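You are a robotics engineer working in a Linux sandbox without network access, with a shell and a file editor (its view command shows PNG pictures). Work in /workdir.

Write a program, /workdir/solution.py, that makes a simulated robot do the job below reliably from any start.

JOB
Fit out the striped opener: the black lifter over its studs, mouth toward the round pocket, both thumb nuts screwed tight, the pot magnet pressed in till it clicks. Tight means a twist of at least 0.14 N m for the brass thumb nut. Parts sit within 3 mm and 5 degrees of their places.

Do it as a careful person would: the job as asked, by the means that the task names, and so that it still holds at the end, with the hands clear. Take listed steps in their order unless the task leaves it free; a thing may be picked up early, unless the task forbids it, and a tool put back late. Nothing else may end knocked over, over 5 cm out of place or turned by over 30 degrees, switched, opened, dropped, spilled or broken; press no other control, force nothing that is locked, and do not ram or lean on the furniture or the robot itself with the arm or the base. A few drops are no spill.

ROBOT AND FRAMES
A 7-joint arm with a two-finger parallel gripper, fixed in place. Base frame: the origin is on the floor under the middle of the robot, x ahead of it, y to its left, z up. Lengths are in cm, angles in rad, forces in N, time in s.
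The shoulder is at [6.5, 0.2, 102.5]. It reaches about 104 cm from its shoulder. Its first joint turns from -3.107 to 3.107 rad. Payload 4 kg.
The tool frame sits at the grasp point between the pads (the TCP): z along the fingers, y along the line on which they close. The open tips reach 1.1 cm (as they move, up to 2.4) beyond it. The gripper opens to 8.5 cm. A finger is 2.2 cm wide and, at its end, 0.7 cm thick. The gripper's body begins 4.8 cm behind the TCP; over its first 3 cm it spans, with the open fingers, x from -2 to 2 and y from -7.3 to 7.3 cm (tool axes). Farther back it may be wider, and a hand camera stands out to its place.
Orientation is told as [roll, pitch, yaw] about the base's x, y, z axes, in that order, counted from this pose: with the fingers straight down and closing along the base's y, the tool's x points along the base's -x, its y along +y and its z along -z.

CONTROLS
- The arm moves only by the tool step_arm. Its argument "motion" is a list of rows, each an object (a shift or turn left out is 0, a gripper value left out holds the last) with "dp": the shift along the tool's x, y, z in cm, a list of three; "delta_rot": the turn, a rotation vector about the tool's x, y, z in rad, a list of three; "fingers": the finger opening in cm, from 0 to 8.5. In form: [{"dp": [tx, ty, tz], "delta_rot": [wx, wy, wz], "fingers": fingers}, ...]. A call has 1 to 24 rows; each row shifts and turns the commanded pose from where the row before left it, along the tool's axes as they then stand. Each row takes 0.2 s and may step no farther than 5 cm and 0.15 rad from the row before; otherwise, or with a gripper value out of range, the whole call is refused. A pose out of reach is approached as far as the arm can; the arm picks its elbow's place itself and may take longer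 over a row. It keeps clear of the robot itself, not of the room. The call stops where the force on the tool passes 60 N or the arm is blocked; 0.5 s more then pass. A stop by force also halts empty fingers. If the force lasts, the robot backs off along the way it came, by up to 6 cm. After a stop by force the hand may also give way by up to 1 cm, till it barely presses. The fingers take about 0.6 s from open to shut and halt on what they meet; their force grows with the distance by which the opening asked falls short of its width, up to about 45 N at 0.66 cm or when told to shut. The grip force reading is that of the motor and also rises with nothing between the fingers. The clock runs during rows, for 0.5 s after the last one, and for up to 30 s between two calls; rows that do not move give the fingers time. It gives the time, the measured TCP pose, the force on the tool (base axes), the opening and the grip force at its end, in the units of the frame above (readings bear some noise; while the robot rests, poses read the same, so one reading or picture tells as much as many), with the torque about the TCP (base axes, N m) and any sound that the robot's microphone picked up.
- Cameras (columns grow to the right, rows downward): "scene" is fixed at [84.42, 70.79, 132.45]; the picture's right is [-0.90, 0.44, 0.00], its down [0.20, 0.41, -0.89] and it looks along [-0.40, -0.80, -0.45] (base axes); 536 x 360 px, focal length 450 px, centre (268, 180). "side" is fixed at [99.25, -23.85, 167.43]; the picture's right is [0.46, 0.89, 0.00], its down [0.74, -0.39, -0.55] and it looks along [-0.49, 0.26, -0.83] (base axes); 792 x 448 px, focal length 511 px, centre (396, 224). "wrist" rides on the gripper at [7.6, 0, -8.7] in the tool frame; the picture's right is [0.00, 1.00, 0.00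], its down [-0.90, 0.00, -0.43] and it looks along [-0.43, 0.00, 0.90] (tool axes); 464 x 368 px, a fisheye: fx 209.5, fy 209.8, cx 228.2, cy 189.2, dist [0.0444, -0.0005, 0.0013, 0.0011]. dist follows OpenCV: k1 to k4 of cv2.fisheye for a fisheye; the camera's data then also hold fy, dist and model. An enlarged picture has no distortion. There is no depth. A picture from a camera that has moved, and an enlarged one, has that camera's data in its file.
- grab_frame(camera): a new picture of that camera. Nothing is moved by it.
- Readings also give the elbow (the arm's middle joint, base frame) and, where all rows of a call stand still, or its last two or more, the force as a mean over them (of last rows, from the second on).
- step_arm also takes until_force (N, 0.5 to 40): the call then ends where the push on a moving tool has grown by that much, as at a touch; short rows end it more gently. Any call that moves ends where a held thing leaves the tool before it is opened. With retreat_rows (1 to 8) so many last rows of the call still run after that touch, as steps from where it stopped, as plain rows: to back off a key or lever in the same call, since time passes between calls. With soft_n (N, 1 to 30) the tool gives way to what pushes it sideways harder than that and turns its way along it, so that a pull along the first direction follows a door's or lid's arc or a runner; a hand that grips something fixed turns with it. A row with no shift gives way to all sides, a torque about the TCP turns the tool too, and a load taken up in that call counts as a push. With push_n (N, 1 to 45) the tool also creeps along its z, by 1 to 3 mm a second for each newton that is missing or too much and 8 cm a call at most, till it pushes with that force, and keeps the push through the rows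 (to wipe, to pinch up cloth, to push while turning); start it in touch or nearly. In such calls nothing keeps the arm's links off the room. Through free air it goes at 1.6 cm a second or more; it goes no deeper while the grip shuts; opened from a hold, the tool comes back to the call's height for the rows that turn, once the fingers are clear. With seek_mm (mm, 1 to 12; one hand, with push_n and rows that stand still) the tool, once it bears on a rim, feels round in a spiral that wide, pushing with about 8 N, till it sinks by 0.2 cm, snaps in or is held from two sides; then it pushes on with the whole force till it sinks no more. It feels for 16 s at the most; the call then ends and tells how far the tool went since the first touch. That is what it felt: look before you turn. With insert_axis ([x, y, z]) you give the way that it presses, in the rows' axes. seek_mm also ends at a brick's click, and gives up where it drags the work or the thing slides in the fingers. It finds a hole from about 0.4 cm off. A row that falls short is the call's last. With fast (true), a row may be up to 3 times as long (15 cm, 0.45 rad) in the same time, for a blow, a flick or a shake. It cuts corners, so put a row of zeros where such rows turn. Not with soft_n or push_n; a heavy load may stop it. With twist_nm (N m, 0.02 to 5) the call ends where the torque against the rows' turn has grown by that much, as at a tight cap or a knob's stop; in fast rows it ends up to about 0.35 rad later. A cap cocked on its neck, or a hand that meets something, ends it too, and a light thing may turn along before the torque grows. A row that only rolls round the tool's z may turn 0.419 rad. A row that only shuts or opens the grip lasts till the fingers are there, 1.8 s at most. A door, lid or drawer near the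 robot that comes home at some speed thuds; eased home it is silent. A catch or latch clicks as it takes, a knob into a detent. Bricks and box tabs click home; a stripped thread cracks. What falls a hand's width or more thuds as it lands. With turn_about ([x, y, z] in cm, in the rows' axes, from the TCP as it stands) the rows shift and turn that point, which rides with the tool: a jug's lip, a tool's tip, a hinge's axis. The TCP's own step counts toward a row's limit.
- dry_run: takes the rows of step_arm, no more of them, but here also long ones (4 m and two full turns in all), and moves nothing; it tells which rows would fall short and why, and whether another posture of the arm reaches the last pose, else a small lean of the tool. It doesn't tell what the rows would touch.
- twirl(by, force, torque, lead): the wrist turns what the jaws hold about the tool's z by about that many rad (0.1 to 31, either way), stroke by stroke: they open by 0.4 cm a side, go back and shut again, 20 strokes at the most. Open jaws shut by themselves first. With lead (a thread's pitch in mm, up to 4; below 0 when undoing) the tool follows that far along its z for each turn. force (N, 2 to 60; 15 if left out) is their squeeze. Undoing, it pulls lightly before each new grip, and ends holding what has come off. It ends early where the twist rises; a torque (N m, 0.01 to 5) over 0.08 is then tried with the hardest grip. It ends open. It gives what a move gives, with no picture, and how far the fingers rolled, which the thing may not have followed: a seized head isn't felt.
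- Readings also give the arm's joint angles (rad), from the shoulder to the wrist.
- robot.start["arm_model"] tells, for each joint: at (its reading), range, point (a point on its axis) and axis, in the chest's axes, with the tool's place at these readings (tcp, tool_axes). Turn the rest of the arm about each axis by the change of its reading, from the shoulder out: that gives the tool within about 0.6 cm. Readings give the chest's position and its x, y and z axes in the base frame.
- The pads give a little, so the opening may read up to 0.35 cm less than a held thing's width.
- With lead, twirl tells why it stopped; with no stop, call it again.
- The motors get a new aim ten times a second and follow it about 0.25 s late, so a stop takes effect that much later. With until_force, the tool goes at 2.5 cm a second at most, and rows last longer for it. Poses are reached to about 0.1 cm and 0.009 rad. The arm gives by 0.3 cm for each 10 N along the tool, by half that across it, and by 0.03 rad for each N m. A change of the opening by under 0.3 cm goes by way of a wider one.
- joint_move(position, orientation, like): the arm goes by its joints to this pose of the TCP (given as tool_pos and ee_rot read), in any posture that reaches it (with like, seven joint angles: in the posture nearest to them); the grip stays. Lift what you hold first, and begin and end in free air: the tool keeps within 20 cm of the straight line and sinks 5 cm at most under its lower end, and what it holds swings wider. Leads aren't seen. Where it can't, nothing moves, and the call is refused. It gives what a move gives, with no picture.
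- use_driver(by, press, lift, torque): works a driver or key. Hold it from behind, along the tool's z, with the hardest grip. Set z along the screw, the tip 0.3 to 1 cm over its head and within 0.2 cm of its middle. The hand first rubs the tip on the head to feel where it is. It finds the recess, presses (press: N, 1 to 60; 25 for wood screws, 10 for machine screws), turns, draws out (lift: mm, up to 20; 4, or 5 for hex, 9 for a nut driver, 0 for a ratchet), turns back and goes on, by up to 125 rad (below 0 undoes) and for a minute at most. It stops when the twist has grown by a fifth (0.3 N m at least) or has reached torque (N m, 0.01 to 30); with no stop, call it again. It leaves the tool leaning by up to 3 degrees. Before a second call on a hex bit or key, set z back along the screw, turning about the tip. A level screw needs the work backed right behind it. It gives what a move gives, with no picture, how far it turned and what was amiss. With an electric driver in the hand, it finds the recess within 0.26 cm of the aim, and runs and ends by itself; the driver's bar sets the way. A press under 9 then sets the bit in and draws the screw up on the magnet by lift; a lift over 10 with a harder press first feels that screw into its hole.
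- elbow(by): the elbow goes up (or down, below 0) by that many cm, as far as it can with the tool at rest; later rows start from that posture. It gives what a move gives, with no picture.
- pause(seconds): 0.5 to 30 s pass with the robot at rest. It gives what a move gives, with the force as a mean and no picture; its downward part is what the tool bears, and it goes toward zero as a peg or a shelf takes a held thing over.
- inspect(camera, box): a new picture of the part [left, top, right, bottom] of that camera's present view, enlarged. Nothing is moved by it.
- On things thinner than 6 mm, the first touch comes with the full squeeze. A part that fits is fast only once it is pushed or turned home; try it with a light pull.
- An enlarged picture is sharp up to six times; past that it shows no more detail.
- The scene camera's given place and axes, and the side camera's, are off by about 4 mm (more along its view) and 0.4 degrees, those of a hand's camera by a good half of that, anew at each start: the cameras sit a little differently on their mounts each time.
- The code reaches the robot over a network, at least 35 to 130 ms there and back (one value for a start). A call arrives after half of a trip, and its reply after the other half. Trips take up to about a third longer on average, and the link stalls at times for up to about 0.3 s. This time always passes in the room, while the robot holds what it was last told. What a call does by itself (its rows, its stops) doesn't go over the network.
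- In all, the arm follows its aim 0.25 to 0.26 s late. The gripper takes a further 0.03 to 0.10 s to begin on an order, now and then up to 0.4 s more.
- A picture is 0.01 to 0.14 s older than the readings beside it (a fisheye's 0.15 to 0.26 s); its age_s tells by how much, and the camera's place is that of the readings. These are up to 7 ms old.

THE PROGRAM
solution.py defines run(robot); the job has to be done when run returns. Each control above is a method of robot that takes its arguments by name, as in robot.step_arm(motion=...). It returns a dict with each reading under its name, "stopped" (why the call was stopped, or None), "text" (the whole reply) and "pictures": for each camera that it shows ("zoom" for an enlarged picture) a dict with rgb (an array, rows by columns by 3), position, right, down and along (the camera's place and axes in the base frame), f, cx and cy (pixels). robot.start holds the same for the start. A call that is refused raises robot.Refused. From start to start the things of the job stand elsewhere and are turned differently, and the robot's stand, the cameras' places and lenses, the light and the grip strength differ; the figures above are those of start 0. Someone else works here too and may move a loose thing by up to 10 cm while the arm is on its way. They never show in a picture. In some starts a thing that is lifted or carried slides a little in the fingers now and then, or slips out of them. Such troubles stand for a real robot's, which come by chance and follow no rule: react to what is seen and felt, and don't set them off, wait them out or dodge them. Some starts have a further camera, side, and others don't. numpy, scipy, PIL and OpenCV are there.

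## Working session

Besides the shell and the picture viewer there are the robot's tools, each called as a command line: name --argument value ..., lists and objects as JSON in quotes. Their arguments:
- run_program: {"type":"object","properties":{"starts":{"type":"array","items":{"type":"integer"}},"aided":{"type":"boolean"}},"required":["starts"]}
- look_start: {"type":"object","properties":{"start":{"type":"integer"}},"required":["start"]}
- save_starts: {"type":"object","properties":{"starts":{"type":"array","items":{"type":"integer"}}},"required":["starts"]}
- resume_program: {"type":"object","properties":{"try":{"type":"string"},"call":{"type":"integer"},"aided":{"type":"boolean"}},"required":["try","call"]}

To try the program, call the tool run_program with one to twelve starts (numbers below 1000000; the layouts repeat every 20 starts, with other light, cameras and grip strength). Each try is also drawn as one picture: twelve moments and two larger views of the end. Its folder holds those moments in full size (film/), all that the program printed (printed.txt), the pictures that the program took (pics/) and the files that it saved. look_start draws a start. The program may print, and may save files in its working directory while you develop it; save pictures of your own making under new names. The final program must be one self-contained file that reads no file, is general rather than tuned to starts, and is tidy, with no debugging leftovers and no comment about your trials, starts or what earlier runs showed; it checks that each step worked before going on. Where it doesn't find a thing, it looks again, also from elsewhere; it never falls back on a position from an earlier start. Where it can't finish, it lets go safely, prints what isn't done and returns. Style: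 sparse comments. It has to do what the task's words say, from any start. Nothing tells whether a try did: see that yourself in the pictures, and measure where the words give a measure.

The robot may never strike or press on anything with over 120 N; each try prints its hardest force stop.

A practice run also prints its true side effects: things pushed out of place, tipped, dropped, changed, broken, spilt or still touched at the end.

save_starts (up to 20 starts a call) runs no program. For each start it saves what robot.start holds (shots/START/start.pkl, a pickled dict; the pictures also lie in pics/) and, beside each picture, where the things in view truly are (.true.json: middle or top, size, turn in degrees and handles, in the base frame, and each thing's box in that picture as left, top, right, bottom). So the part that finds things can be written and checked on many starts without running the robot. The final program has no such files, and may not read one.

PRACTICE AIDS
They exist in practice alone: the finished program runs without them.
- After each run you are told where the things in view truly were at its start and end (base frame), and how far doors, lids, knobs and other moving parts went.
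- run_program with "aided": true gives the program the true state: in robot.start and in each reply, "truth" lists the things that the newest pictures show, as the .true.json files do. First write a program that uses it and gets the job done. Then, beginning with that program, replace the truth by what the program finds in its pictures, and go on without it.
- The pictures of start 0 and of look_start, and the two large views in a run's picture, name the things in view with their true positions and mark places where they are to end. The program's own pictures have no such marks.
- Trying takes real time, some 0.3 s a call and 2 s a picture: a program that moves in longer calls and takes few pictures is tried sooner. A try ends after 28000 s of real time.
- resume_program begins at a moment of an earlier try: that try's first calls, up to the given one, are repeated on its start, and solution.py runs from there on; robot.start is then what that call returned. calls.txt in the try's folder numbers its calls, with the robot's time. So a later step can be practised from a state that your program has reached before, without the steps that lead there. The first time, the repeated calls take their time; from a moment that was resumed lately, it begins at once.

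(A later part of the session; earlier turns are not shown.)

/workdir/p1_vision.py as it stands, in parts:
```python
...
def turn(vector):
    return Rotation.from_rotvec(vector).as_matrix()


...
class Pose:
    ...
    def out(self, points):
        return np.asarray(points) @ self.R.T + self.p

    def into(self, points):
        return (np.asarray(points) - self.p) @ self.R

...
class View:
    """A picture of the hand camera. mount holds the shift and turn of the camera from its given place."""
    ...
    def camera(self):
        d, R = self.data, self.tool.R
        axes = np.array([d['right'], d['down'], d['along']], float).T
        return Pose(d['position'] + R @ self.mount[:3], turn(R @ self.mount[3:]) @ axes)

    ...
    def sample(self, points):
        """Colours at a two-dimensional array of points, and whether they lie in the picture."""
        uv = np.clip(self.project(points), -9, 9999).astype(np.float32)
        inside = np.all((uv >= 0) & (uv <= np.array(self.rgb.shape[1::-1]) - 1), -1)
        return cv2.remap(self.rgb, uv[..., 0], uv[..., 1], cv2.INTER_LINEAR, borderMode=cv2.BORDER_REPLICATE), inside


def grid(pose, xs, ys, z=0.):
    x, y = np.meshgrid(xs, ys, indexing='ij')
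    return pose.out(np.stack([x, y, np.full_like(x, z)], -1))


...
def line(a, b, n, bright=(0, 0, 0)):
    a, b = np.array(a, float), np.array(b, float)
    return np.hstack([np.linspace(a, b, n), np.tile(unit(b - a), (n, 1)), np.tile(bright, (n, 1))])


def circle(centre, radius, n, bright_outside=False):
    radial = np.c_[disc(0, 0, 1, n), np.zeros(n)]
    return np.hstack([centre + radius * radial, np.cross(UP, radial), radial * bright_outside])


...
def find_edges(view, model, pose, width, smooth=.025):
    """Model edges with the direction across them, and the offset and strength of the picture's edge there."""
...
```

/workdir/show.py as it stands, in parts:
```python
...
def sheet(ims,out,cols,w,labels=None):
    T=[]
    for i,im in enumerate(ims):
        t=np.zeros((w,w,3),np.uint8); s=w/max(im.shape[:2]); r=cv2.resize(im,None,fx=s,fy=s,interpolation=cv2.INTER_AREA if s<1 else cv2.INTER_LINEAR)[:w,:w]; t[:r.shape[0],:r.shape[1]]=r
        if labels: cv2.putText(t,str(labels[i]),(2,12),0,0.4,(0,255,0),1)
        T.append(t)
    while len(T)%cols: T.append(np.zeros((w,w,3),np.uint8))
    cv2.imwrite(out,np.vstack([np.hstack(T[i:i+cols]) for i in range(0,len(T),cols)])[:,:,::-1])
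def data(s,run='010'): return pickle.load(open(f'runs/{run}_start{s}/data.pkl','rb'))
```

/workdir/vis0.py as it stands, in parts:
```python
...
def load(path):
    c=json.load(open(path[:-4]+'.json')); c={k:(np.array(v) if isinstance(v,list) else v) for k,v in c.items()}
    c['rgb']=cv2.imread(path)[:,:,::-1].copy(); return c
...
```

```bash
cd /workdir && ls && cat p1_vision.py
```

```text
body.py
body_collect.py
cal.pkl
lib0.py
lib1.py
mont.py
p1_vision.py
pics
runs
shots
show.py
solution.py
start0
t1.py
t2.py
t3.py
t4.py
vis0.py
"""Fits out the striped opener: lifter over the studs, two thumb nuts, pot magnet."""
import cv2
import numpy as np
from scipy.ndimage import gaussian_filter1d, maximum_filter
from scipy.spatial.transform import Rotation

PI = np.pi
UP = np.array([0., 0., 1.])
TOOL_DOWN = np.diag([-1., 1., -1.])
CAMERA = np.array([7.6, 0., -8.7])

# Opener's frame: origin in the middle of its top face, x toward the pocket. Lengths in cm.
OUTLINE = np.array([(14, 0), (13.95, 2), (13.7, 3.6), (13, 5.3), (11.5, 6.7), (9.5, 7.25), (7.5, 7.3), (5, 7),
                    (2, 6.2), (-.3, 5.36), (-3.9, 3.7), (-4.7, 3), (-9.8, 2.4), (-10.8, 2.7), (-12.3, 3.45),
                    (-13.3, 3.2), (-13.9, 2.2), (-14, 0)])
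OUTLINE = np.vstack([OUTLINE, OUTLINE[-2:0:-1] * [1, -1]])
STRIPES = (3.69, 4.54, 5.36)
STUDS = np.array([[3.5, 5., 0.], [3.5, -5., 0.]])
POCKET = np.array([10.5, 0., 0.])
HANG_HOLE = (-12., .75)
BENCH, JIG_BASE, STUD_HEIGHT = -3.1, -1.9, 1.4


def unit(v):
    return v / (np.linalg.norm(v, axis=-1, keepdims=True) + 1e-12)


def turn(vector):
    return Rotation.from_rotvec(vector).as_matrix()


def wrap(angle):
    return (angle + PI) % (2 * PI) - PI


class Pose:
    def __init__(self, p, R=np.eye(3)):
        self.p, self.R = np.array(p, float), np.array(R, float)

    @staticmethod
    def level(p, yaw):
        return Pose(p, turn(UP * yaw))

    def out(self, points):
        return np.asarray(points) @ self.R.T + self.p

    def into(self, points):
        return (np.asarray(points) - self.p) @ self.R

    def __matmul__(self, other):
        return Pose(self.out(other.p), self.R @ other.R)

    def inverse(self):
        return Pose(-self.p @ self.R, self.R.T)

    @property
    def yaw(self):
        return np.arctan2(self.R[1, 0], self.R[0, 0])

    @property
    def tilt(self):
        return np.arccos(np.clip(self.R[2, 2], -1, 1))


class View:
    """A picture of the hand camera. mount holds the shift and turn of the camera from its given place."""

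    def __init__(self, picture, tool, mount):
        self.data, self.tool, self.mount = picture, tool, mount
        self.rgb = cv2.GaussianBlur(np.asarray(picture['rgb'], np.float32), (0, 0), .7)

    @property
    def camera(self):
        d, R = self.data, self.tool.R
        axes = np.array([d['right'], d['down'], d['along']], float).T
        return Pose(d['position'] + R @ self.mount[:3], turn(R @ self.mount[3:]) @ axes)

    def project(self, points):
        d, q = self.data, self.camera.into(points)
        if d.get('model') == 'fisheye':
            r = np.hypot(q[..., 0], q[..., 1]) + 1e-9
            angle = np.arctan2(r, q[..., 2])
            scale = angle * np.polyval([*d['dist'][::-1], 1], angle ** 2) / r
        else:
            scale = 1 / np.maximum(q[..., 2], 1e-3)
        return q[..., :2] * scale[..., None] * [d['f'], d.get('fy', d['f'])] + [d['cx'] - .5, d['cy'] - .5]

    def sample(self, points):
        """Colours at a two-dimensional array of points, and whether they lie in the picture."""
        uv = np.clip(self.project(points), -9, 9999).astype(np.float32)
        inside = np.all((uv >= 0) & (uv <= np.array(self.rgb.shape[1::-1]) - 1), -1)
        return cv2.remap(self.rgb, uv[..., 0], uv[..., 1], cv2.INTER_LINEAR, borderMode=cv2.BORDER_REPLICATE), inside


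def grid(pose, xs, ys, z=0.):
    x, y = np.meshgrid(xs, ys, indexing='ij')
    return pose.out(np.stack([x, y, np.full_like(x, z)], -1))


def grey(rgb):
    return rgb @ np.float32([.3, .5, .2])


def correlate(image, template, mask):
    """Normalised correlation with a template that counts only where mask is set."""
    mask = mask.astype(np.float32) / mask.sum()
    centred = template - (template * mask).sum()
    mean, square, product = (cv2.filter2D(a, -1, k.astype(np.float32), borderType=cv2.BORDER_REPLICATE)
                             for a, k in ((image, mask), (image * image, mask), (image, mask * centred)))
    return product / np.sqrt((np.maximum(square - mean ** 2, 0) + .01) * (mask * centred ** 2).sum())


def draw(polygons, yaw, pixel, reach):
    """Top view of (polygon, value) pairs, rows along x."""
    n = 2 * int(reach / pixel) + 1
    image = np.zeros((4 * n, 4 * n), np.float32)
    for polygon, value in polygons:
        xy = np.asarray(polygon, float) @ turn(UP * yaw)[:2, :2].T
        cv2.fillPoly(image, [np.int32(np.round(xy[:, ::-1] * 4 / pixel + 2 * n - .5))], value)
    return cv2.resize(image, (n, n), interpolation=cv2.INTER_AREA)


def box(x0, x1, y0, y1):
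    return np.array([(x0, y0), (x1, y0), (x1, y1), (x0, y1)], float)


def disc(x, y, radius, n=24):
    a = np.arange(n) * 2 * PI / n
    return np.stack([x + radius * np.cos(a), y + radius * np.sin(a)], 1)


# An edge is a row of: point, tangent, direction toward its brighter side (zero where that isn't known).
def line(a, b, n, bright=(0, 0, 0)):
    a, b = np.array(a, float), np.array(b, float)
    return np.hstack([np.linspace(a, b, n), np.tile(unit(b - a), (n, 1)), np.tile(bright, (n, 1))])


def circle(centre, radius, n, bright_outside=False):
    radial = np.c_[disc(0, 0, 1, n), np.zeros(n)]
    return np.hstack([centre + radius * radial, np.cross(UP, radial), radial * bright_outside])


def opener_edges(eye):
    edges = [circle([HANG_HOLE[0], 0, 0], HANG_HOLE[1], 60, True)]
    for side in (1, -1):
        for y, first, sign in zip(STRIPES, (-3, -1.3, .8), (-1, 1, -1)):
            edges.append(line([first, side * y, 0], [12, side * y, 0], 30, [0, side * sign, 0]))
    return np.vstack(edges)


def find_edges(view, model, pose, width, smooth=.025):
    """Model edges with the direction across them, and the offset and strength of the picture's edge there."""
    eye = view.camera.p
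    edges = model(pose.into(eye))
    points, tangent, bright = pose.out(edges[:, :3]), edges[:, 3:6] @ pose.R.T, edges[:, 6:] @ pose.R.T
    across = unit(np.cross(tangent, points - eye))
    sign = np.sign(np.sum(across * bright, 1))
    step = max(width / 25, .008)
    offsets = np.arange(-int(width / step) - 6, int(width / step) + 7) * step
    rgb, inside = view.sample(points[:, None] + offsets[:, None] * across[:, None])
    sigma = max(smooth / step, 1.)
    slope = gaussian_filter1d(rgb, sigma, axis=1, order=1) * sigma * 2.5
    level = gaussian_filter1d(grey(rgb), 4 * sigma, axis=1) + 25
    tint = slope - grey(slope)[..., None] * rgb / (grey(rgb)[..., None] + 5)
    free = np.sqrt(grey(slope) ** 2 + 2 * np.sum(tint ** 2, -1))
    strength = np.where(sign[:, None] == 0, free, sign[:, None] * grey(slope))
    peak = np.zeros(strength.shape, bool)
    peak[:, 5:-5] = (strength[:, 5:-5] >= strength[:, 4:-6]) & (strength[:, 5:-5] > strength[:, 6:-4])
    merit = np.where(peak, np.tanh(strength / level / .3) * np.exp(-.7 * (offsets / width) ** 2), 0)
    rows, best = np.arange(len(points)), np.clip(merit.argmax(1), 1, len(offsets) - 2)
    a, b, c = (strength[rows, best + k] for k in (-1, 0, 1))
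    offset = offsets[best] + step * np.clip(.5 * (a - c) / np.minimum(a - 2 * b + c, -1e-6), -.5, .5)
    weight = np.tanh(np.maximum(b, 0) / level[rows, best] / .15) * (merit[rows, best] > 0)
    keep = inside.all(1)
    return points[keep], across[keep], offset[keep], weight[keep]


def fit(views, model, pose, spread, widths, calibrate=False, tolerance=.04):
    """Pose that lays the model on the pictures' edges, and the share of its edges found there.

    spread: how far the pose may be from the given one, along and about the base axes.
    With calibrate, the camera's mount is corrected as well."""
    mount, moved = views[0].mount, np.zeros(6)
    prior = np.r_[1 / np.square(spread), 1 / np.square([.3] * 3 + [.006] * 3) if calibrate else [1e12] * 6]
    score = 0.
    for width in widths:
        rows, offsets, weights = [], [], []
        for view in views:
            points, across, offset, weight = find_edges(view, model, pose, width, max(.025, width / 8))
            lever = np.cross(points - view.camera.p, across)
            rows.append(np.hstack([across, np.cross(points - pose.p, across), -across @ view.tool.R, -lever @ view.tool.R]))
            offsets.append(offset)
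            weights.append(weight)
        J, offset, weight = np.vstack(rows), np.concatenate(offsets), np.concatenate(weights)
        if len(offset) < 20:
            return pose, 0.
        change, drift = np.zeros(12), np.r_[moved, mount * calibrate]
        for scale in np.geomspace(width, max(width / 6, .02), 5):
            w = weight / (1 + ((offset - J @ change) / scale) ** 2) ** 2 / .05 ** 2
            change = np.linalg.solve(J.T @ (J * w[:, None]) + np.diag(prior), J.T @ (w * offset) - prior * drift)
        pose = Pose(pose.p + change[:3], turn(change[3:6]) @ pose.R)
        moved += change[:6]
        if calibrate:
            mount += change[6:]
        score = np.mean(weight * np.exp(-.5 * ((offset - J @ change) / tolerance) ** 2))
    return pose, score


def spot_opener(view):
    """Rough pose of the opener from its pattern, over all turns and a range of heights."""
    eye, pixel = view.camera.p, .5
    pattern = [(box(-2.7, -1.6, -3.3, 3.3), -.3), (disc(HANG_HOLE[0], 0, HANG_HOLE[1]), -1)]
    for s in (1, -1):
        pattern += [(box(-4, 14, s * STRIPES[0], s * STRIPES[1]), -1), (box(-1, 14, s * STRIPES[2], s * 8), -1)]
    yaws = np.radians(np.arange(0, 360, 5))
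    templates = [(cv2.GaussianBlur(draw(pattern, y, pixel, 15), (0, 0), .6), draw([(OUTLINE, 1)], y, pixel, 15) > .9)
                 for y in yaws]
    best = (-1, None)
    for drop in np.geomspace(24, 54, 15):
        span = np.arange(-.9 * drop - 8, .9 * drop + 8, pixel)
        points = grid(Pose(eye), span, span, -drop)
        image = cv2.GaussianBlur(np.log(grey(view.sample(points)[0]) + 20), (0, 0), .6)
        for yaw, (template, mask) in zip(yaws, templates):
            match = correlate(image, template, mask)
            at = np.unravel_index(match.argmax(), match.shape)
            if match[at] > best[0]:
                best = (match[at], Pose.level(points[at], yaw))
    return best
```

```bash
cd /workdir && cat lib1.py && cat body_collect.py && cat t1.py show.py mont.py && nproc && free -g
```

```text
import numpy as np, cv2, pickle, json
from scipy.spatial.transform import Rotation as Rot
np.set_printoptions(precision=2,suppress=True,linewidth=200)
R0=np.diag([-1.,1,-1])
def rmat(e): return Rot.from_euler('xyz',e).as_matrix()@R0
def down(yaw): return rmat([0,0,yaw])
class Arm:
    def __init__(s,robot):
        s.r=robot; s.take(robot.start,True)
    def take(s,r,sync=False,tag=None):
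        s.last=r; s.pos=np.array(r['tool_pos'],float); s.rot=rmat(r['ee_rot'])
        if sync or r['stopped'] or 'out of reach' in r['text']: s.p=s.pos.copy(); s.R=s.rot.copy()
        if tag:
            extra=[l for l in r['text'].split('\n') if l.split(':')[0] not in ('t','tool_pos','ee_rot','ft_force','torque','width','finger_force','joint angles','elbow','chest position','chest axes',"joints allow a turn about the tool's z of")]
            print(tag,r['t'],r['tool_pos'],r['ee_rot'],'F',r['ft_force'],'T',r['torque'],'w',r['width'],r['finger_force'],'j7',r['joint angles'][6],r['stopped'],extra)
        return r
    def go(s,p,R=None,step=3,rs=0.14,fingers=None,tag=None,still=0,**k):
        if R is None:R=s.R
        p=np.array(p,float)
        rv=Rot.from_matrix(s.R.T@R).as_rotvec()
        n=max(1,int(np.ceil(max(np.linalg.norm(p-s.p)/step,np.linalg.norm(rv)/rs))))
        rows=[];Rc=s.R
        for i in range(n):
            row={'dp':(Rc.T@(p-s.p)/n).tolist(),'delta_rot':(rv/n).tolist()}
            if fingers is not None: row['fingers']=fingers
            rows.append(row); Rc=Rc@Rot.from_rotvec(rv/n).as_matrix()
        rows+=[{}]*still
        s.p,s.R=p,R
        for i in range(0,len(rows),24):
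            s.take(s.r.step_arm(motion=rows[i:i+24],**k),tag=tag)
            if s.last['stopped']: break
        return s.last
    def settle(s,p,R=None,tol=0.05,n=6):
        p=np.array(p,float)
        s.go(p,R,step=1.5)
        for i in range(n):
            e=p-s.pos
            if np.hypot(*e[:2])<tol and abs(e[2])<0.1: break
            s.go(s.p+0.6*e)
    def grip(s,w,tag=None):
        return s.take(s.r.step_arm(motion=[{'fingers':w}]),tag=tag)
def snap(robot,box=(128,130,328,330)): robot.inspect(camera='wrist',box=list(box))
def truth(robot,name):
    r=robot.grab_frame(camera='wrist')
    return [t for t in r['truth'] if t['name']==name]
def fetch(a,robot,name,c,yaw,z,w):
    for i in range(4):
        a.go([*c,93],down(yaw),fingers=w); a.go([*c,89])
        t=min(truth(robot,name),key=lambda t:np.hypot(*(np.array(t['centre'][:2])-c)))
        n=np.array(t['centre'][:2]); y=yaw
        if name=='black lifter':
            y=np.radians(t['yaw']); n=n-[np.cos(y),np.sin(y)]
        print('seen',name,n)
        if np.hypot(*(n-c))<0.3: break
        c,yaw=n,y
    a.settle([*n,z],down(y)); 
    a.grip(0,'grip'); snap(robot)
    a.go([*n,92],tag='lift',still=3); snap(robot)
CAM=np.array([7.6,0,-8.7])
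def tilted(yaw,a,b=0): return down(yaw)@Rot.from_rotvec([b,a,0]).as_matrix()
def fish(a,P):
    d=np.array([[0,1,0],[-.903,0,-.43],[-.43,0,.903]])@(a.rot.T@(np.array(P)-a.pos)-CAM)
    r=np.hypot(*d[:2])+1e-9; th=np.arctan2(r,d[2]); return np.array([228.2,189.2])+209.5*th*(1+.0444*th*th)*d[:2]/r, np.linalg.norm(d)
def run(robot):
    a=Arm(robot); D=[]
    def shot(tag,box=None,P=None,size=None):
        if P is not None:
            uv,d=fish(a,P); h=max(39,209.5*np.arctan(size/d)); uv=np.clip(uv,h,[464-h,368-h]); box=[*(uv-h),*(uv+h)]
        r=robot.grab_frame(camera='wrist') if box is None else robot.inspect(camera='wrist',box=[int(round(b)) for b in box])
        c=dict(list(r['pictures'].values())[0]); c.update(tag=tag,tool_pos=a.pos,tool_rot=a.rot,truth=r.get('truth'),width=a.last['width'],box=box,ff=a.last['finger_force']); D.append(c); return r
    def cam(p,yaw,t,b=0):
        R=tilted(yaw,t,b); a.go(np.array(p)-R@CAM,R,step=4,still=2)
        if 'out of reach' in a.last['text']: print('reach',p,yaw,t)
    R=tilted(-np.pi,0.25); p=np.array([58,5,122])-R@CAM
    e=Rot.from_matrix(R@R0).as_euler('xyz')
    a.take(robot.joint_move(position=p.tolist(),orientation=e.tolist(),like=[0.1,0.5,0,1.3,0,1.1,0]),True,'jm'); print(a.last['joint angles'])
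    a.go(p,R,still=2)
    r=shot('first')
    T={}
    o=np.array([t for t in r['truth'] if t['name']=='striped opener'][0]['centre']); o[2]=86.1
    for (dx,dy,dz,yaw,t,b) in ((4,0,26,-np.pi,0.1,0),(0,0,22,-np.pi,0.45,0),(0,12,24,-np.pi/2,-0.2,0),(0,-3,24,-np.pi/2,0.3,0),(-6,0,22,-np.pi,0.2,0),(0,-10,24,-1.5*np.pi,-0.1,0)):
        if dy==-10: cam(o+[dx,dy,dz],-3.9,t)
        if dx==-6: cam(o+[dx,dy,dz],-2.3,t)
        cam(o+[dx,dy,dz],yaw,t,b); shot('cal',P=o,size=15)
    things=[]
    for dy in (-25,4,32):
        cam(o+[6,dy,29],-np.pi,0.2); r=shot('survey',box=[112,20,344,252])
        for t in r['truth']:
            if t['name'] in('black lifter','brass thumb nut','pot magnet') and not any(np.allclose(t['centre'],u['centre']) for u in things): things.append(t)
    for t in things[::-1]:
        c=np.array(t['centre']); yaw=-np.pi/2 if c[1]-o[1]>16 else -np.pi
        L=t['name']=='black lifter'
        if L:
            yaw=np.radians(t['yaw']); c[:2]-=[np.cos(yaw),np.sin(yaw)]; yaw=(yaw+np.pi/2)%np.pi-1.5*np.pi
        size=7.5 if L else 3
        a.go([*a.p[:2],97]); a.go([*c[:2],97],down(-np.pi))
        cam([c[0],c[1],103],yaw,0); shot('top '+t['name'],P=c,size=size)
        a.go([*c[:2],90.5],down(yaw),fingers=5.5 if L else 4,still=2); r=shot('hover '+t['name'],P=c,size=size)
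        r=robot.grab_frame(camera='wrist')
        if not any(np.allclose(u['centre'],t['centre'],atol=.15) for u in r['truth']): print('MOVED',t); continue
        a.go([*c[:2],86.1 if L else 85.9],until_force=8,step=1,still=2)
        if a.last['stopped']: print('bump',t,a.pos); continue
        shot('open '+t['name'],P=c,size=size)
        a.grip(0,'grip'); shot('grip '+t['name'],P=c,size=size); z=a.p[2]; xy=a.p[:2].copy()
        a.go([*xy,92],still=2,tag='lift'); shot('held '+t['name'],P=a.pos+[0,0,-2],size=size)
        a.go([o[0]-(0 if L else 5),o[1]-3.5,92.5],still=2,tag='carry'); shot('carried '+t['name'],P=a.pos+[0,0,-2],size=size)
        if a.last['width']>1:
            a.go([*xy,92.5]); a.go([*xy,z+1]); a.go([*xy,z-.5],step=.2,until_force=4); a.grip(5.5 if L else 4); a.go([*xy,92])
    a.go([*a.p[:2],100])
    pickle.dump(D,open('data.pkl','wb'))
import time,sys
from p1_vision import *
from show import *
np.set_printoptions(precision=3,suppress=True,linewidth=200)
def views(D,tag,mount): return [View(d,Pose(d['tool_pos'],d['tool_rot']),mount) for d in D if d['tag'].startswith(tag)]
def calib(D,verbose=True):
    mount=np.zeros(6); t=time.time()
    v=views(D,'first',mount); s,o=spot_opener(v[0]); o0=o
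    o,s1=fit(v,opener_edges,o,[1,1,2,1e-4,1e-4,.1],[.6,.6,.4,.3])
    V=views(D,'cal',mount)
    o,s2=fit(V,opener_edges,o,[1,1,2,1e-4,1e-4,.1],[.6,.5,.4,.3,.2,.1,.1],True)
    if verbose: print('%.2f %.2f %.2f'%(s,s1,s2),o0.p,o.p,np.degrees(o.yaw).round(2),mount,'%.1fs'%(time.time()-t))
    return mount,o,V
if __name__=='__main__':
  C={}
  for s in (0,1,3,7,9,11):
    D=data(s); mount,o,V=calib(D); C[s]=(mount,o.p,o.R)
    print('   per view',[(fit([v],opener_edges,o,[1,1,1e-4,1e-4,1e-4,.1],[.2,.1])[0].p-o.p)[:2].round(3).tolist() for v in V])
    R=[]
    for v in V:
        P,N,off,w=find_edges(v,opener_edges,o,.1); L=o.into(P); Nl=N@o.R
        r=[np.median((off/np.where(abs(Nl[:,1])>.1,Nl[:,1],1)*np.sign(L[:,1]))[abs(abs(L[:,1])-y)<.01]) for y in STRIPES]
        m=L[:,0]<-10; r.append(np.median(off[m]*np.sign(np.sum(Nl[m]*(L[m]-[-12,0,0]),1)))); R.append(r)
    print('   edge bias',np.mean(R,0))
  pickle.dump(C,open('cal.pkl','wb'))
import pickle,cv2,numpy as np
def sheet(ims,out,cols,w,labels=None):
    T=[]
    for i,im in enumerate(ims):
        t=np.zeros((w,w,3),np.uint8); s=w/max(im.shape[:2]); r=cv2.resize(im,None,fx=s,fy=s,interpolation=cv2.INTER_AREA if s<1 else cv2.INTER_LINEAR)[:w,:w]; t[:r.shape[0],:r.shape[1]]=r
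        if labels: cv2.putText(t,str(labels[i]),(2,12),0,0.4,(0,255,0),1)
        T.append(t)
    while len(T)%cols: T.append(np.zeros((w,w,3),np.uint8))
    cv2.imwrite(out,np.vstack([np.hstack(T[i:i+cols]) for i in range(0,len(T),cols)])[:,:,::-1])
def data(s,run='010'): return pickle.load(open(f'runs/{run}_start{s}/data.pkl','rb'))
import sys
from PIL import Image, ImageDraw
def mont(files,out,cols=4,w=464):
    ims=[Image.open(f).convert('RGB') for f in files]
    ims=[i.resize((w,int(i.height*w/i.width))) for i in ims]
    h=max(i.height for i in ims)
    M=Image.new('RGB',(w*min(cols,len(ims)),h*((len(ims)+cols-1)//cols)))
    for k,(i,f) in enumerate(zip(ims,files)):
        ImageDraw.Draw(i).text((2,2),'/'.join(f.split('/')[-3::2]),fill=(0,255,0))
        M.paste(i,((k%cols)*w,(k//cols)*h))
    M.save(out)
if __name__=='__main__':
    mont(sys.argv[4:],sys.argv[1],int(sys.argv[2]),int(sys.argv[3]))
2
               total        used        free      shared  buff/cache   available
Mem:               3           0           3           0           0           3
Swap:              0           0           0
```

```bash
cd /workdir && cat > t5.py <<'E'
from show import *
D=data(0)
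print([d['tag'] for d in D])
sheet([d['rgb'] for d in D[:12]],'pics/a.png',4,400,[d['tag'] for d in D[:12]])
sheet([d['rgb'] for d in D[10:]],'pics/b.png',6,280,[d['tag'] for d in D[10:]])
print(D[0]['truth'])
E
python3 t5.py
```

```text
['first', 'cal', 'cal', 'cal', 'cal', 'cal', 'cal', 'survey', 'survey', 'survey', 'top pot magnet', 'hover pot magnet', 'top brass thumb nut', 'hover brass thumb nut', 'open brass thumb nut', 'grip brass thumb nut', 'held brass thumb nut', 'carried brass thumb nut', 'top brass thumb nut', 'hover brass thumb nut', 'open brass thumb nut', 'grip brass thumb nut', 'held brass thumb nut', 'carried brass thumb nut', 'top black lifter', 'hover black lifter', 'open black lifter', 'grip black lifter', 'held black lifter', 'carried black lifter']
[{'name': 'black lifter', 'centre': [66.6, -23.4, 84.1], 'size': [5.0, 12.2, 2.2], 'yaw': -117.0, 'tilt': 0, 'foot_top_z': [83.0, 85.2]}, {'name': 'brass thumb nut', 'centre': [62.5, 16.1, 83.8], 'size': [2.2, 2.2, 1.7], 'yaw': 11.0, 'tilt': 0, 'foot_top_z': [83.0, 84.7]}, {'name': 'brass thumb nut', 'centre': [62.4, 27.3, 83.8], 'size': [2.2, 2.2, 1.7], 'yaw': 14.0, 'tilt': 0, 'foot_top_z': [83.0, 84.7]}, {'name': 'pot magnet', 'centre': [72.7, 16.7, 83.6], 'size': [2.5, 2.5, 1.2], 'yaw': 153.0, 'tilt': 0, 'foot_top_z': [83.0, 84.2]}, {'name': 'striped opener', 'centre': [64.5, -1.5, 85.9], 'size': [28.0, 14.6, 3.3], 'yaw': -90.0, 'tilt': 0, 'foot_top_z': [84.2, 87.5]}, {'name': 'sander switch', 'centre': [91.8, 3.7, 94.3], 'handles': [[91.8, 4.0, 94.3]], 'moves': 'slides', 'axis': [1.0, 0.0, 0.0], 'now': 0.0, 'shut_open': [0.0, 1.4]}, {'name': 'straight bit', 'centre': [85.8, 14.3, 83.4], 'size': [1.0, 1.0, 6.4], 'yaw': -6.0, 'tilt': 88, 'foot_top_z': [82.7, 84.2]}]
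```

View /workdir/pics/a.png

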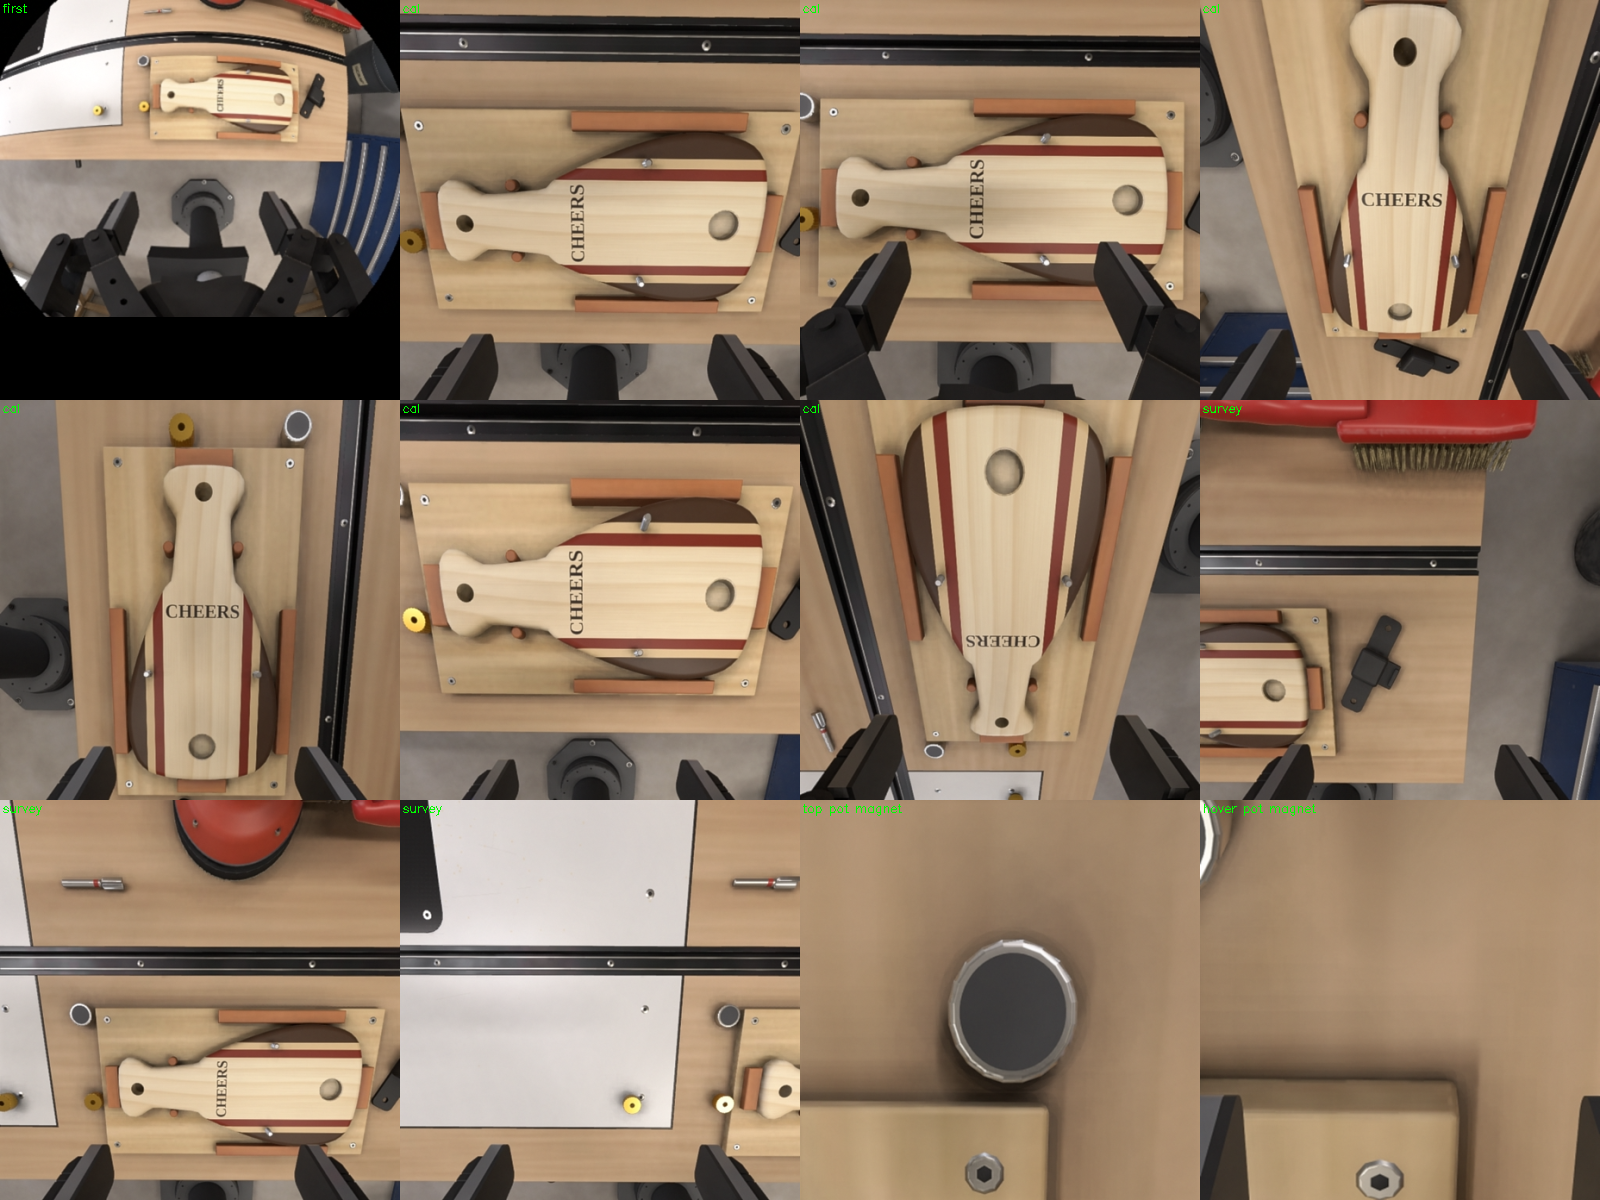

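View /workdir/pics/b.png

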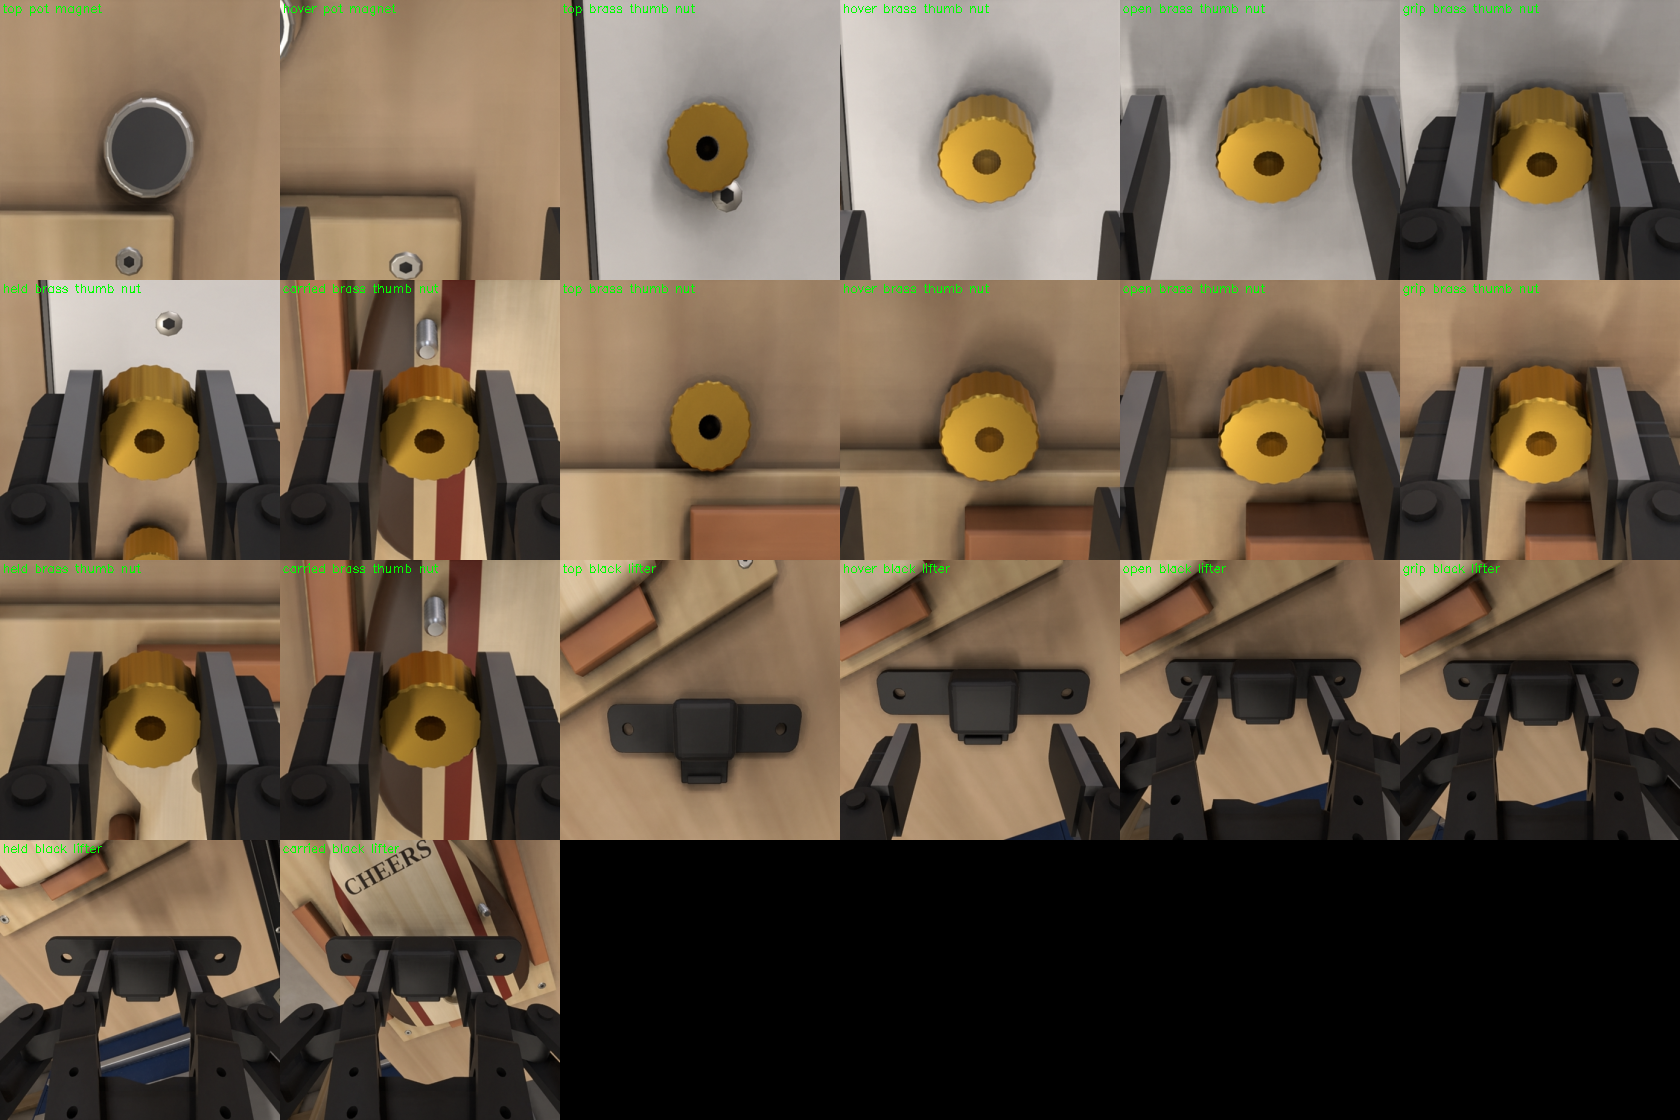

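```bash
cd /workdir && cat > bundle.py <<'E'
import time,sys
import p1_vision as P
from p1_vision import *
from show import *
np.set_printoptions(precision=3,suppress=True,linewidth=200)
def views(D,tag,mount): return [View(d,Pose(d['tool_pos'],d['tool_rot']),mount) for d in D if d['tag'].startswith(tag)]
def bundle(groups,mk,q,qs,widths,calibrate,spread,verbose=True):
    """groups: list of [views,pose]; mk(q)->model; qs prior sigma"""
    q=np.array(q,float); q0=q.copy(); nq=len(q); G=len(groups)
    for width in widths:
        Js=[];O=[];W=[]
        for g,(V,pose) in enumerate(groups):
            for v in V:
                m=mk(q); eye=pose.into(v.camera.p); E=m(eye)
                pts,ac,off,w=find_edges(v,m,pose,width,max(.025,width/8))
                allp=pose.out(E[:,:3]); idx=[np.argmin(np.sum((allp-p)**2,1)) for p in pts]
                J=np.zeros((len(pts),nq+12*G))
                for k in range(nq):
                    d=q.copy(); d[k]+=1e-4; E2=mk(d)(eye)
                    if len(E2)==len(E): J[:,k]=np.sum(((E2-E)[idx,:3]@pose.R.T)/1e-4*ac,1)
                J[:,nq+12*g:nq+12*g+12]=np.hstack([ac,np.cross(pts-pose.p,ac),-ac@v.tool.R,-np.cross(pts-v.camera.p,ac)@v.tool.R])
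                Js.append(J);O.append(off);W.append(w)
        J,off,w0=np.vstack(Js),np.concatenate(O),np.concatenate(W)
        prior=np.r_[1/np.square(qs),np.tile(np.r_[1/np.square(spread),1/np.square([.3]*3+[.006]*3) if calibrate else [1e12]*6],G)]
        drift=np.r_[q-q0,np.concatenate([np.r_[np.zeros(6),V[0].mount*calibrate] for V,_ in groups])]
        c=np.zeros(len(prior))
        for sc in np.geomspace(width,max(width/6,.02),5):
            w=w0/(1+((off-J@c)/sc)**2)**2/.05**2
            H=J.T@(J*w[:,None])+np.diag(prior); c=np.linalg.solve(H,J.T@(w*off)-prior*drift)
        q+=c[:nq]
        for g,gr in enumerate(groups):
            d=c[nq+12*g:nq+12*g+12]; gr[1]=Pose(gr[1].p+d[:3],turn(d[3:6])@gr[1].R)
            if calibrate: gr[0][0].mount+=d[6:]
        if verbose: print(width,q,'score %.3f'%np.mean(w0*np.exp(-.5*((off-J@c)/.04)**2)),'med %.4f'%np.median(abs(off-J@c)))
    return q
E
cat > t6.py <<'E'
from bundle import *
C=pickle.load(open('cal.pkl','rb'))
G=[]
for s in C:
    D=data(s); m,p,R=C[s]; G.append([views(D,'cal',m.copy()),Pose(p+[0,.28,0],R)])
def mk(q):
    def model(eye):
        edges=[circle([q[3],0,0],q[4],60,True),circle([10.5,0,0],q[5],60,True)]
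        for side in (1,-1):
            for y,first,sign in zip(q[:3],(-2.5,-.8,1.3),(-1,1,-1)):
                edges.append(line([first,side*y,0],[12.2,side*y,0],30,[0,side*sign,0]))
        return np.vstack(edges)
    return model
q=bundle(G,mk,[3.62,4.49,5.27,-11.72,.72,1.33],[.3]*6,[.3,.2,.2,.15,.1,.1,.08],True,[1,1,2,1e-4,1e-4,.1])
for s,(V,o) in zip(C,G):
    t=[t for t in data(s)[1]['truth'] if t['name']=='striped opener'][0]
    print(s,o.p,t['centre'],np.degrees(o.yaw).round(2),V[0].mount)
pickle.dump({s:(V[0].mount,o.p,o.R) for s,(V,o) in zip(C,G)},open('cal2.pkl','wb'))
# mean ortho
px=.025
xs=np.arange(-17.5,17.5,px); ys=np.arange(-10,10,px)
for z,name in ((0,'top'),):
    acc=[]
    for V,o in G:
        for v in V:
            im,ins=v.sample(grid(o,xs,ys,z)); acc.append(im.astype(np.uint8))
    M=np.median(np.array(acc),0).astype(np.uint8).transpose(1,0,2)[::-1].copy()
    for x in range(-17,18): cv2.line(M,(int((x+17.5)/px),0),(int((x+17.5)/px),20),(0,0,255),1); cv2.putText(M,str(x),(int((x+17.5)/px)-8,34),0,.4,(0,0,255))
    for y in range(-9,10): cv2.line(M,(0,int((10-y)/px)),(20,int((10-y)/px)),(0,0,255),1); cv2.putText(M,str(y),(22,int((10-y)/px)+4),0,.4,(0,0,255))
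    cv2.imwrite('pics/ortho_%s.png'%name,M[:,:,::-1])
E
python3 t6.py
```

```text
0.3 [  3.612   4.489   5.265 -11.623   0.715   1.257] score 0.860 med 0.0103
0.2 [  3.612   4.49    5.265 -11.623   0.718   1.266] score 0.798 med 0.0115
0.2 [  3.612   4.49    5.265 -11.623   0.718   1.265] score 0.798 med 0.0116
0.15 [  3.611   4.49    5.264 -11.623   0.718   1.265] score 0.798 med 0.0114
0.1 [  3.611   4.49    5.264 -11.623   0.718   1.265] score 0.798 med 0.0113
0.1 [  3.611   4.49    5.264 -11.623   0.718   1.265] score 0.798 med 0.0114
0.08 [  3.611   4.49    5.264 -11.623   0.718   1.265] score 0.799 med 0.0113
0 [64.432 -1.481 86.125] [64.5, -1.5, 85.9] -89.92 [-0.012 -0.237  0.282 -0.    -0.002 -0.005]
1 [49.483  3.531 86.148] [49.5, 3.5, 85.9] -89.99 [-0.125 -0.392  0.095 -0.002 -0.003  0.002]
3 [54.564  3.6   86.039] [54.5, 3.5, 85.9] -89.84 [ 0.128  0.148  0.191 -0.    -0.001 -0.004]
7 [54.487 13.562 86.175] [54.5, 13.5, 85.9] -90.0 [-0.171  0.005 -0.008 -0.001 -0.001 -0.003]
9 [54.501  8.635 86.156] [54.5, 8.5, 85.9] -89.86 [-0.226  0.209 -0.023 -0.002 -0.001 -0.002]
11 [59.447  8.595 86.142] [59.5, 8.5, 85.9] -90.08 [-0.036  0.117  0.023 -0.002 -0.001  0.   ]
```

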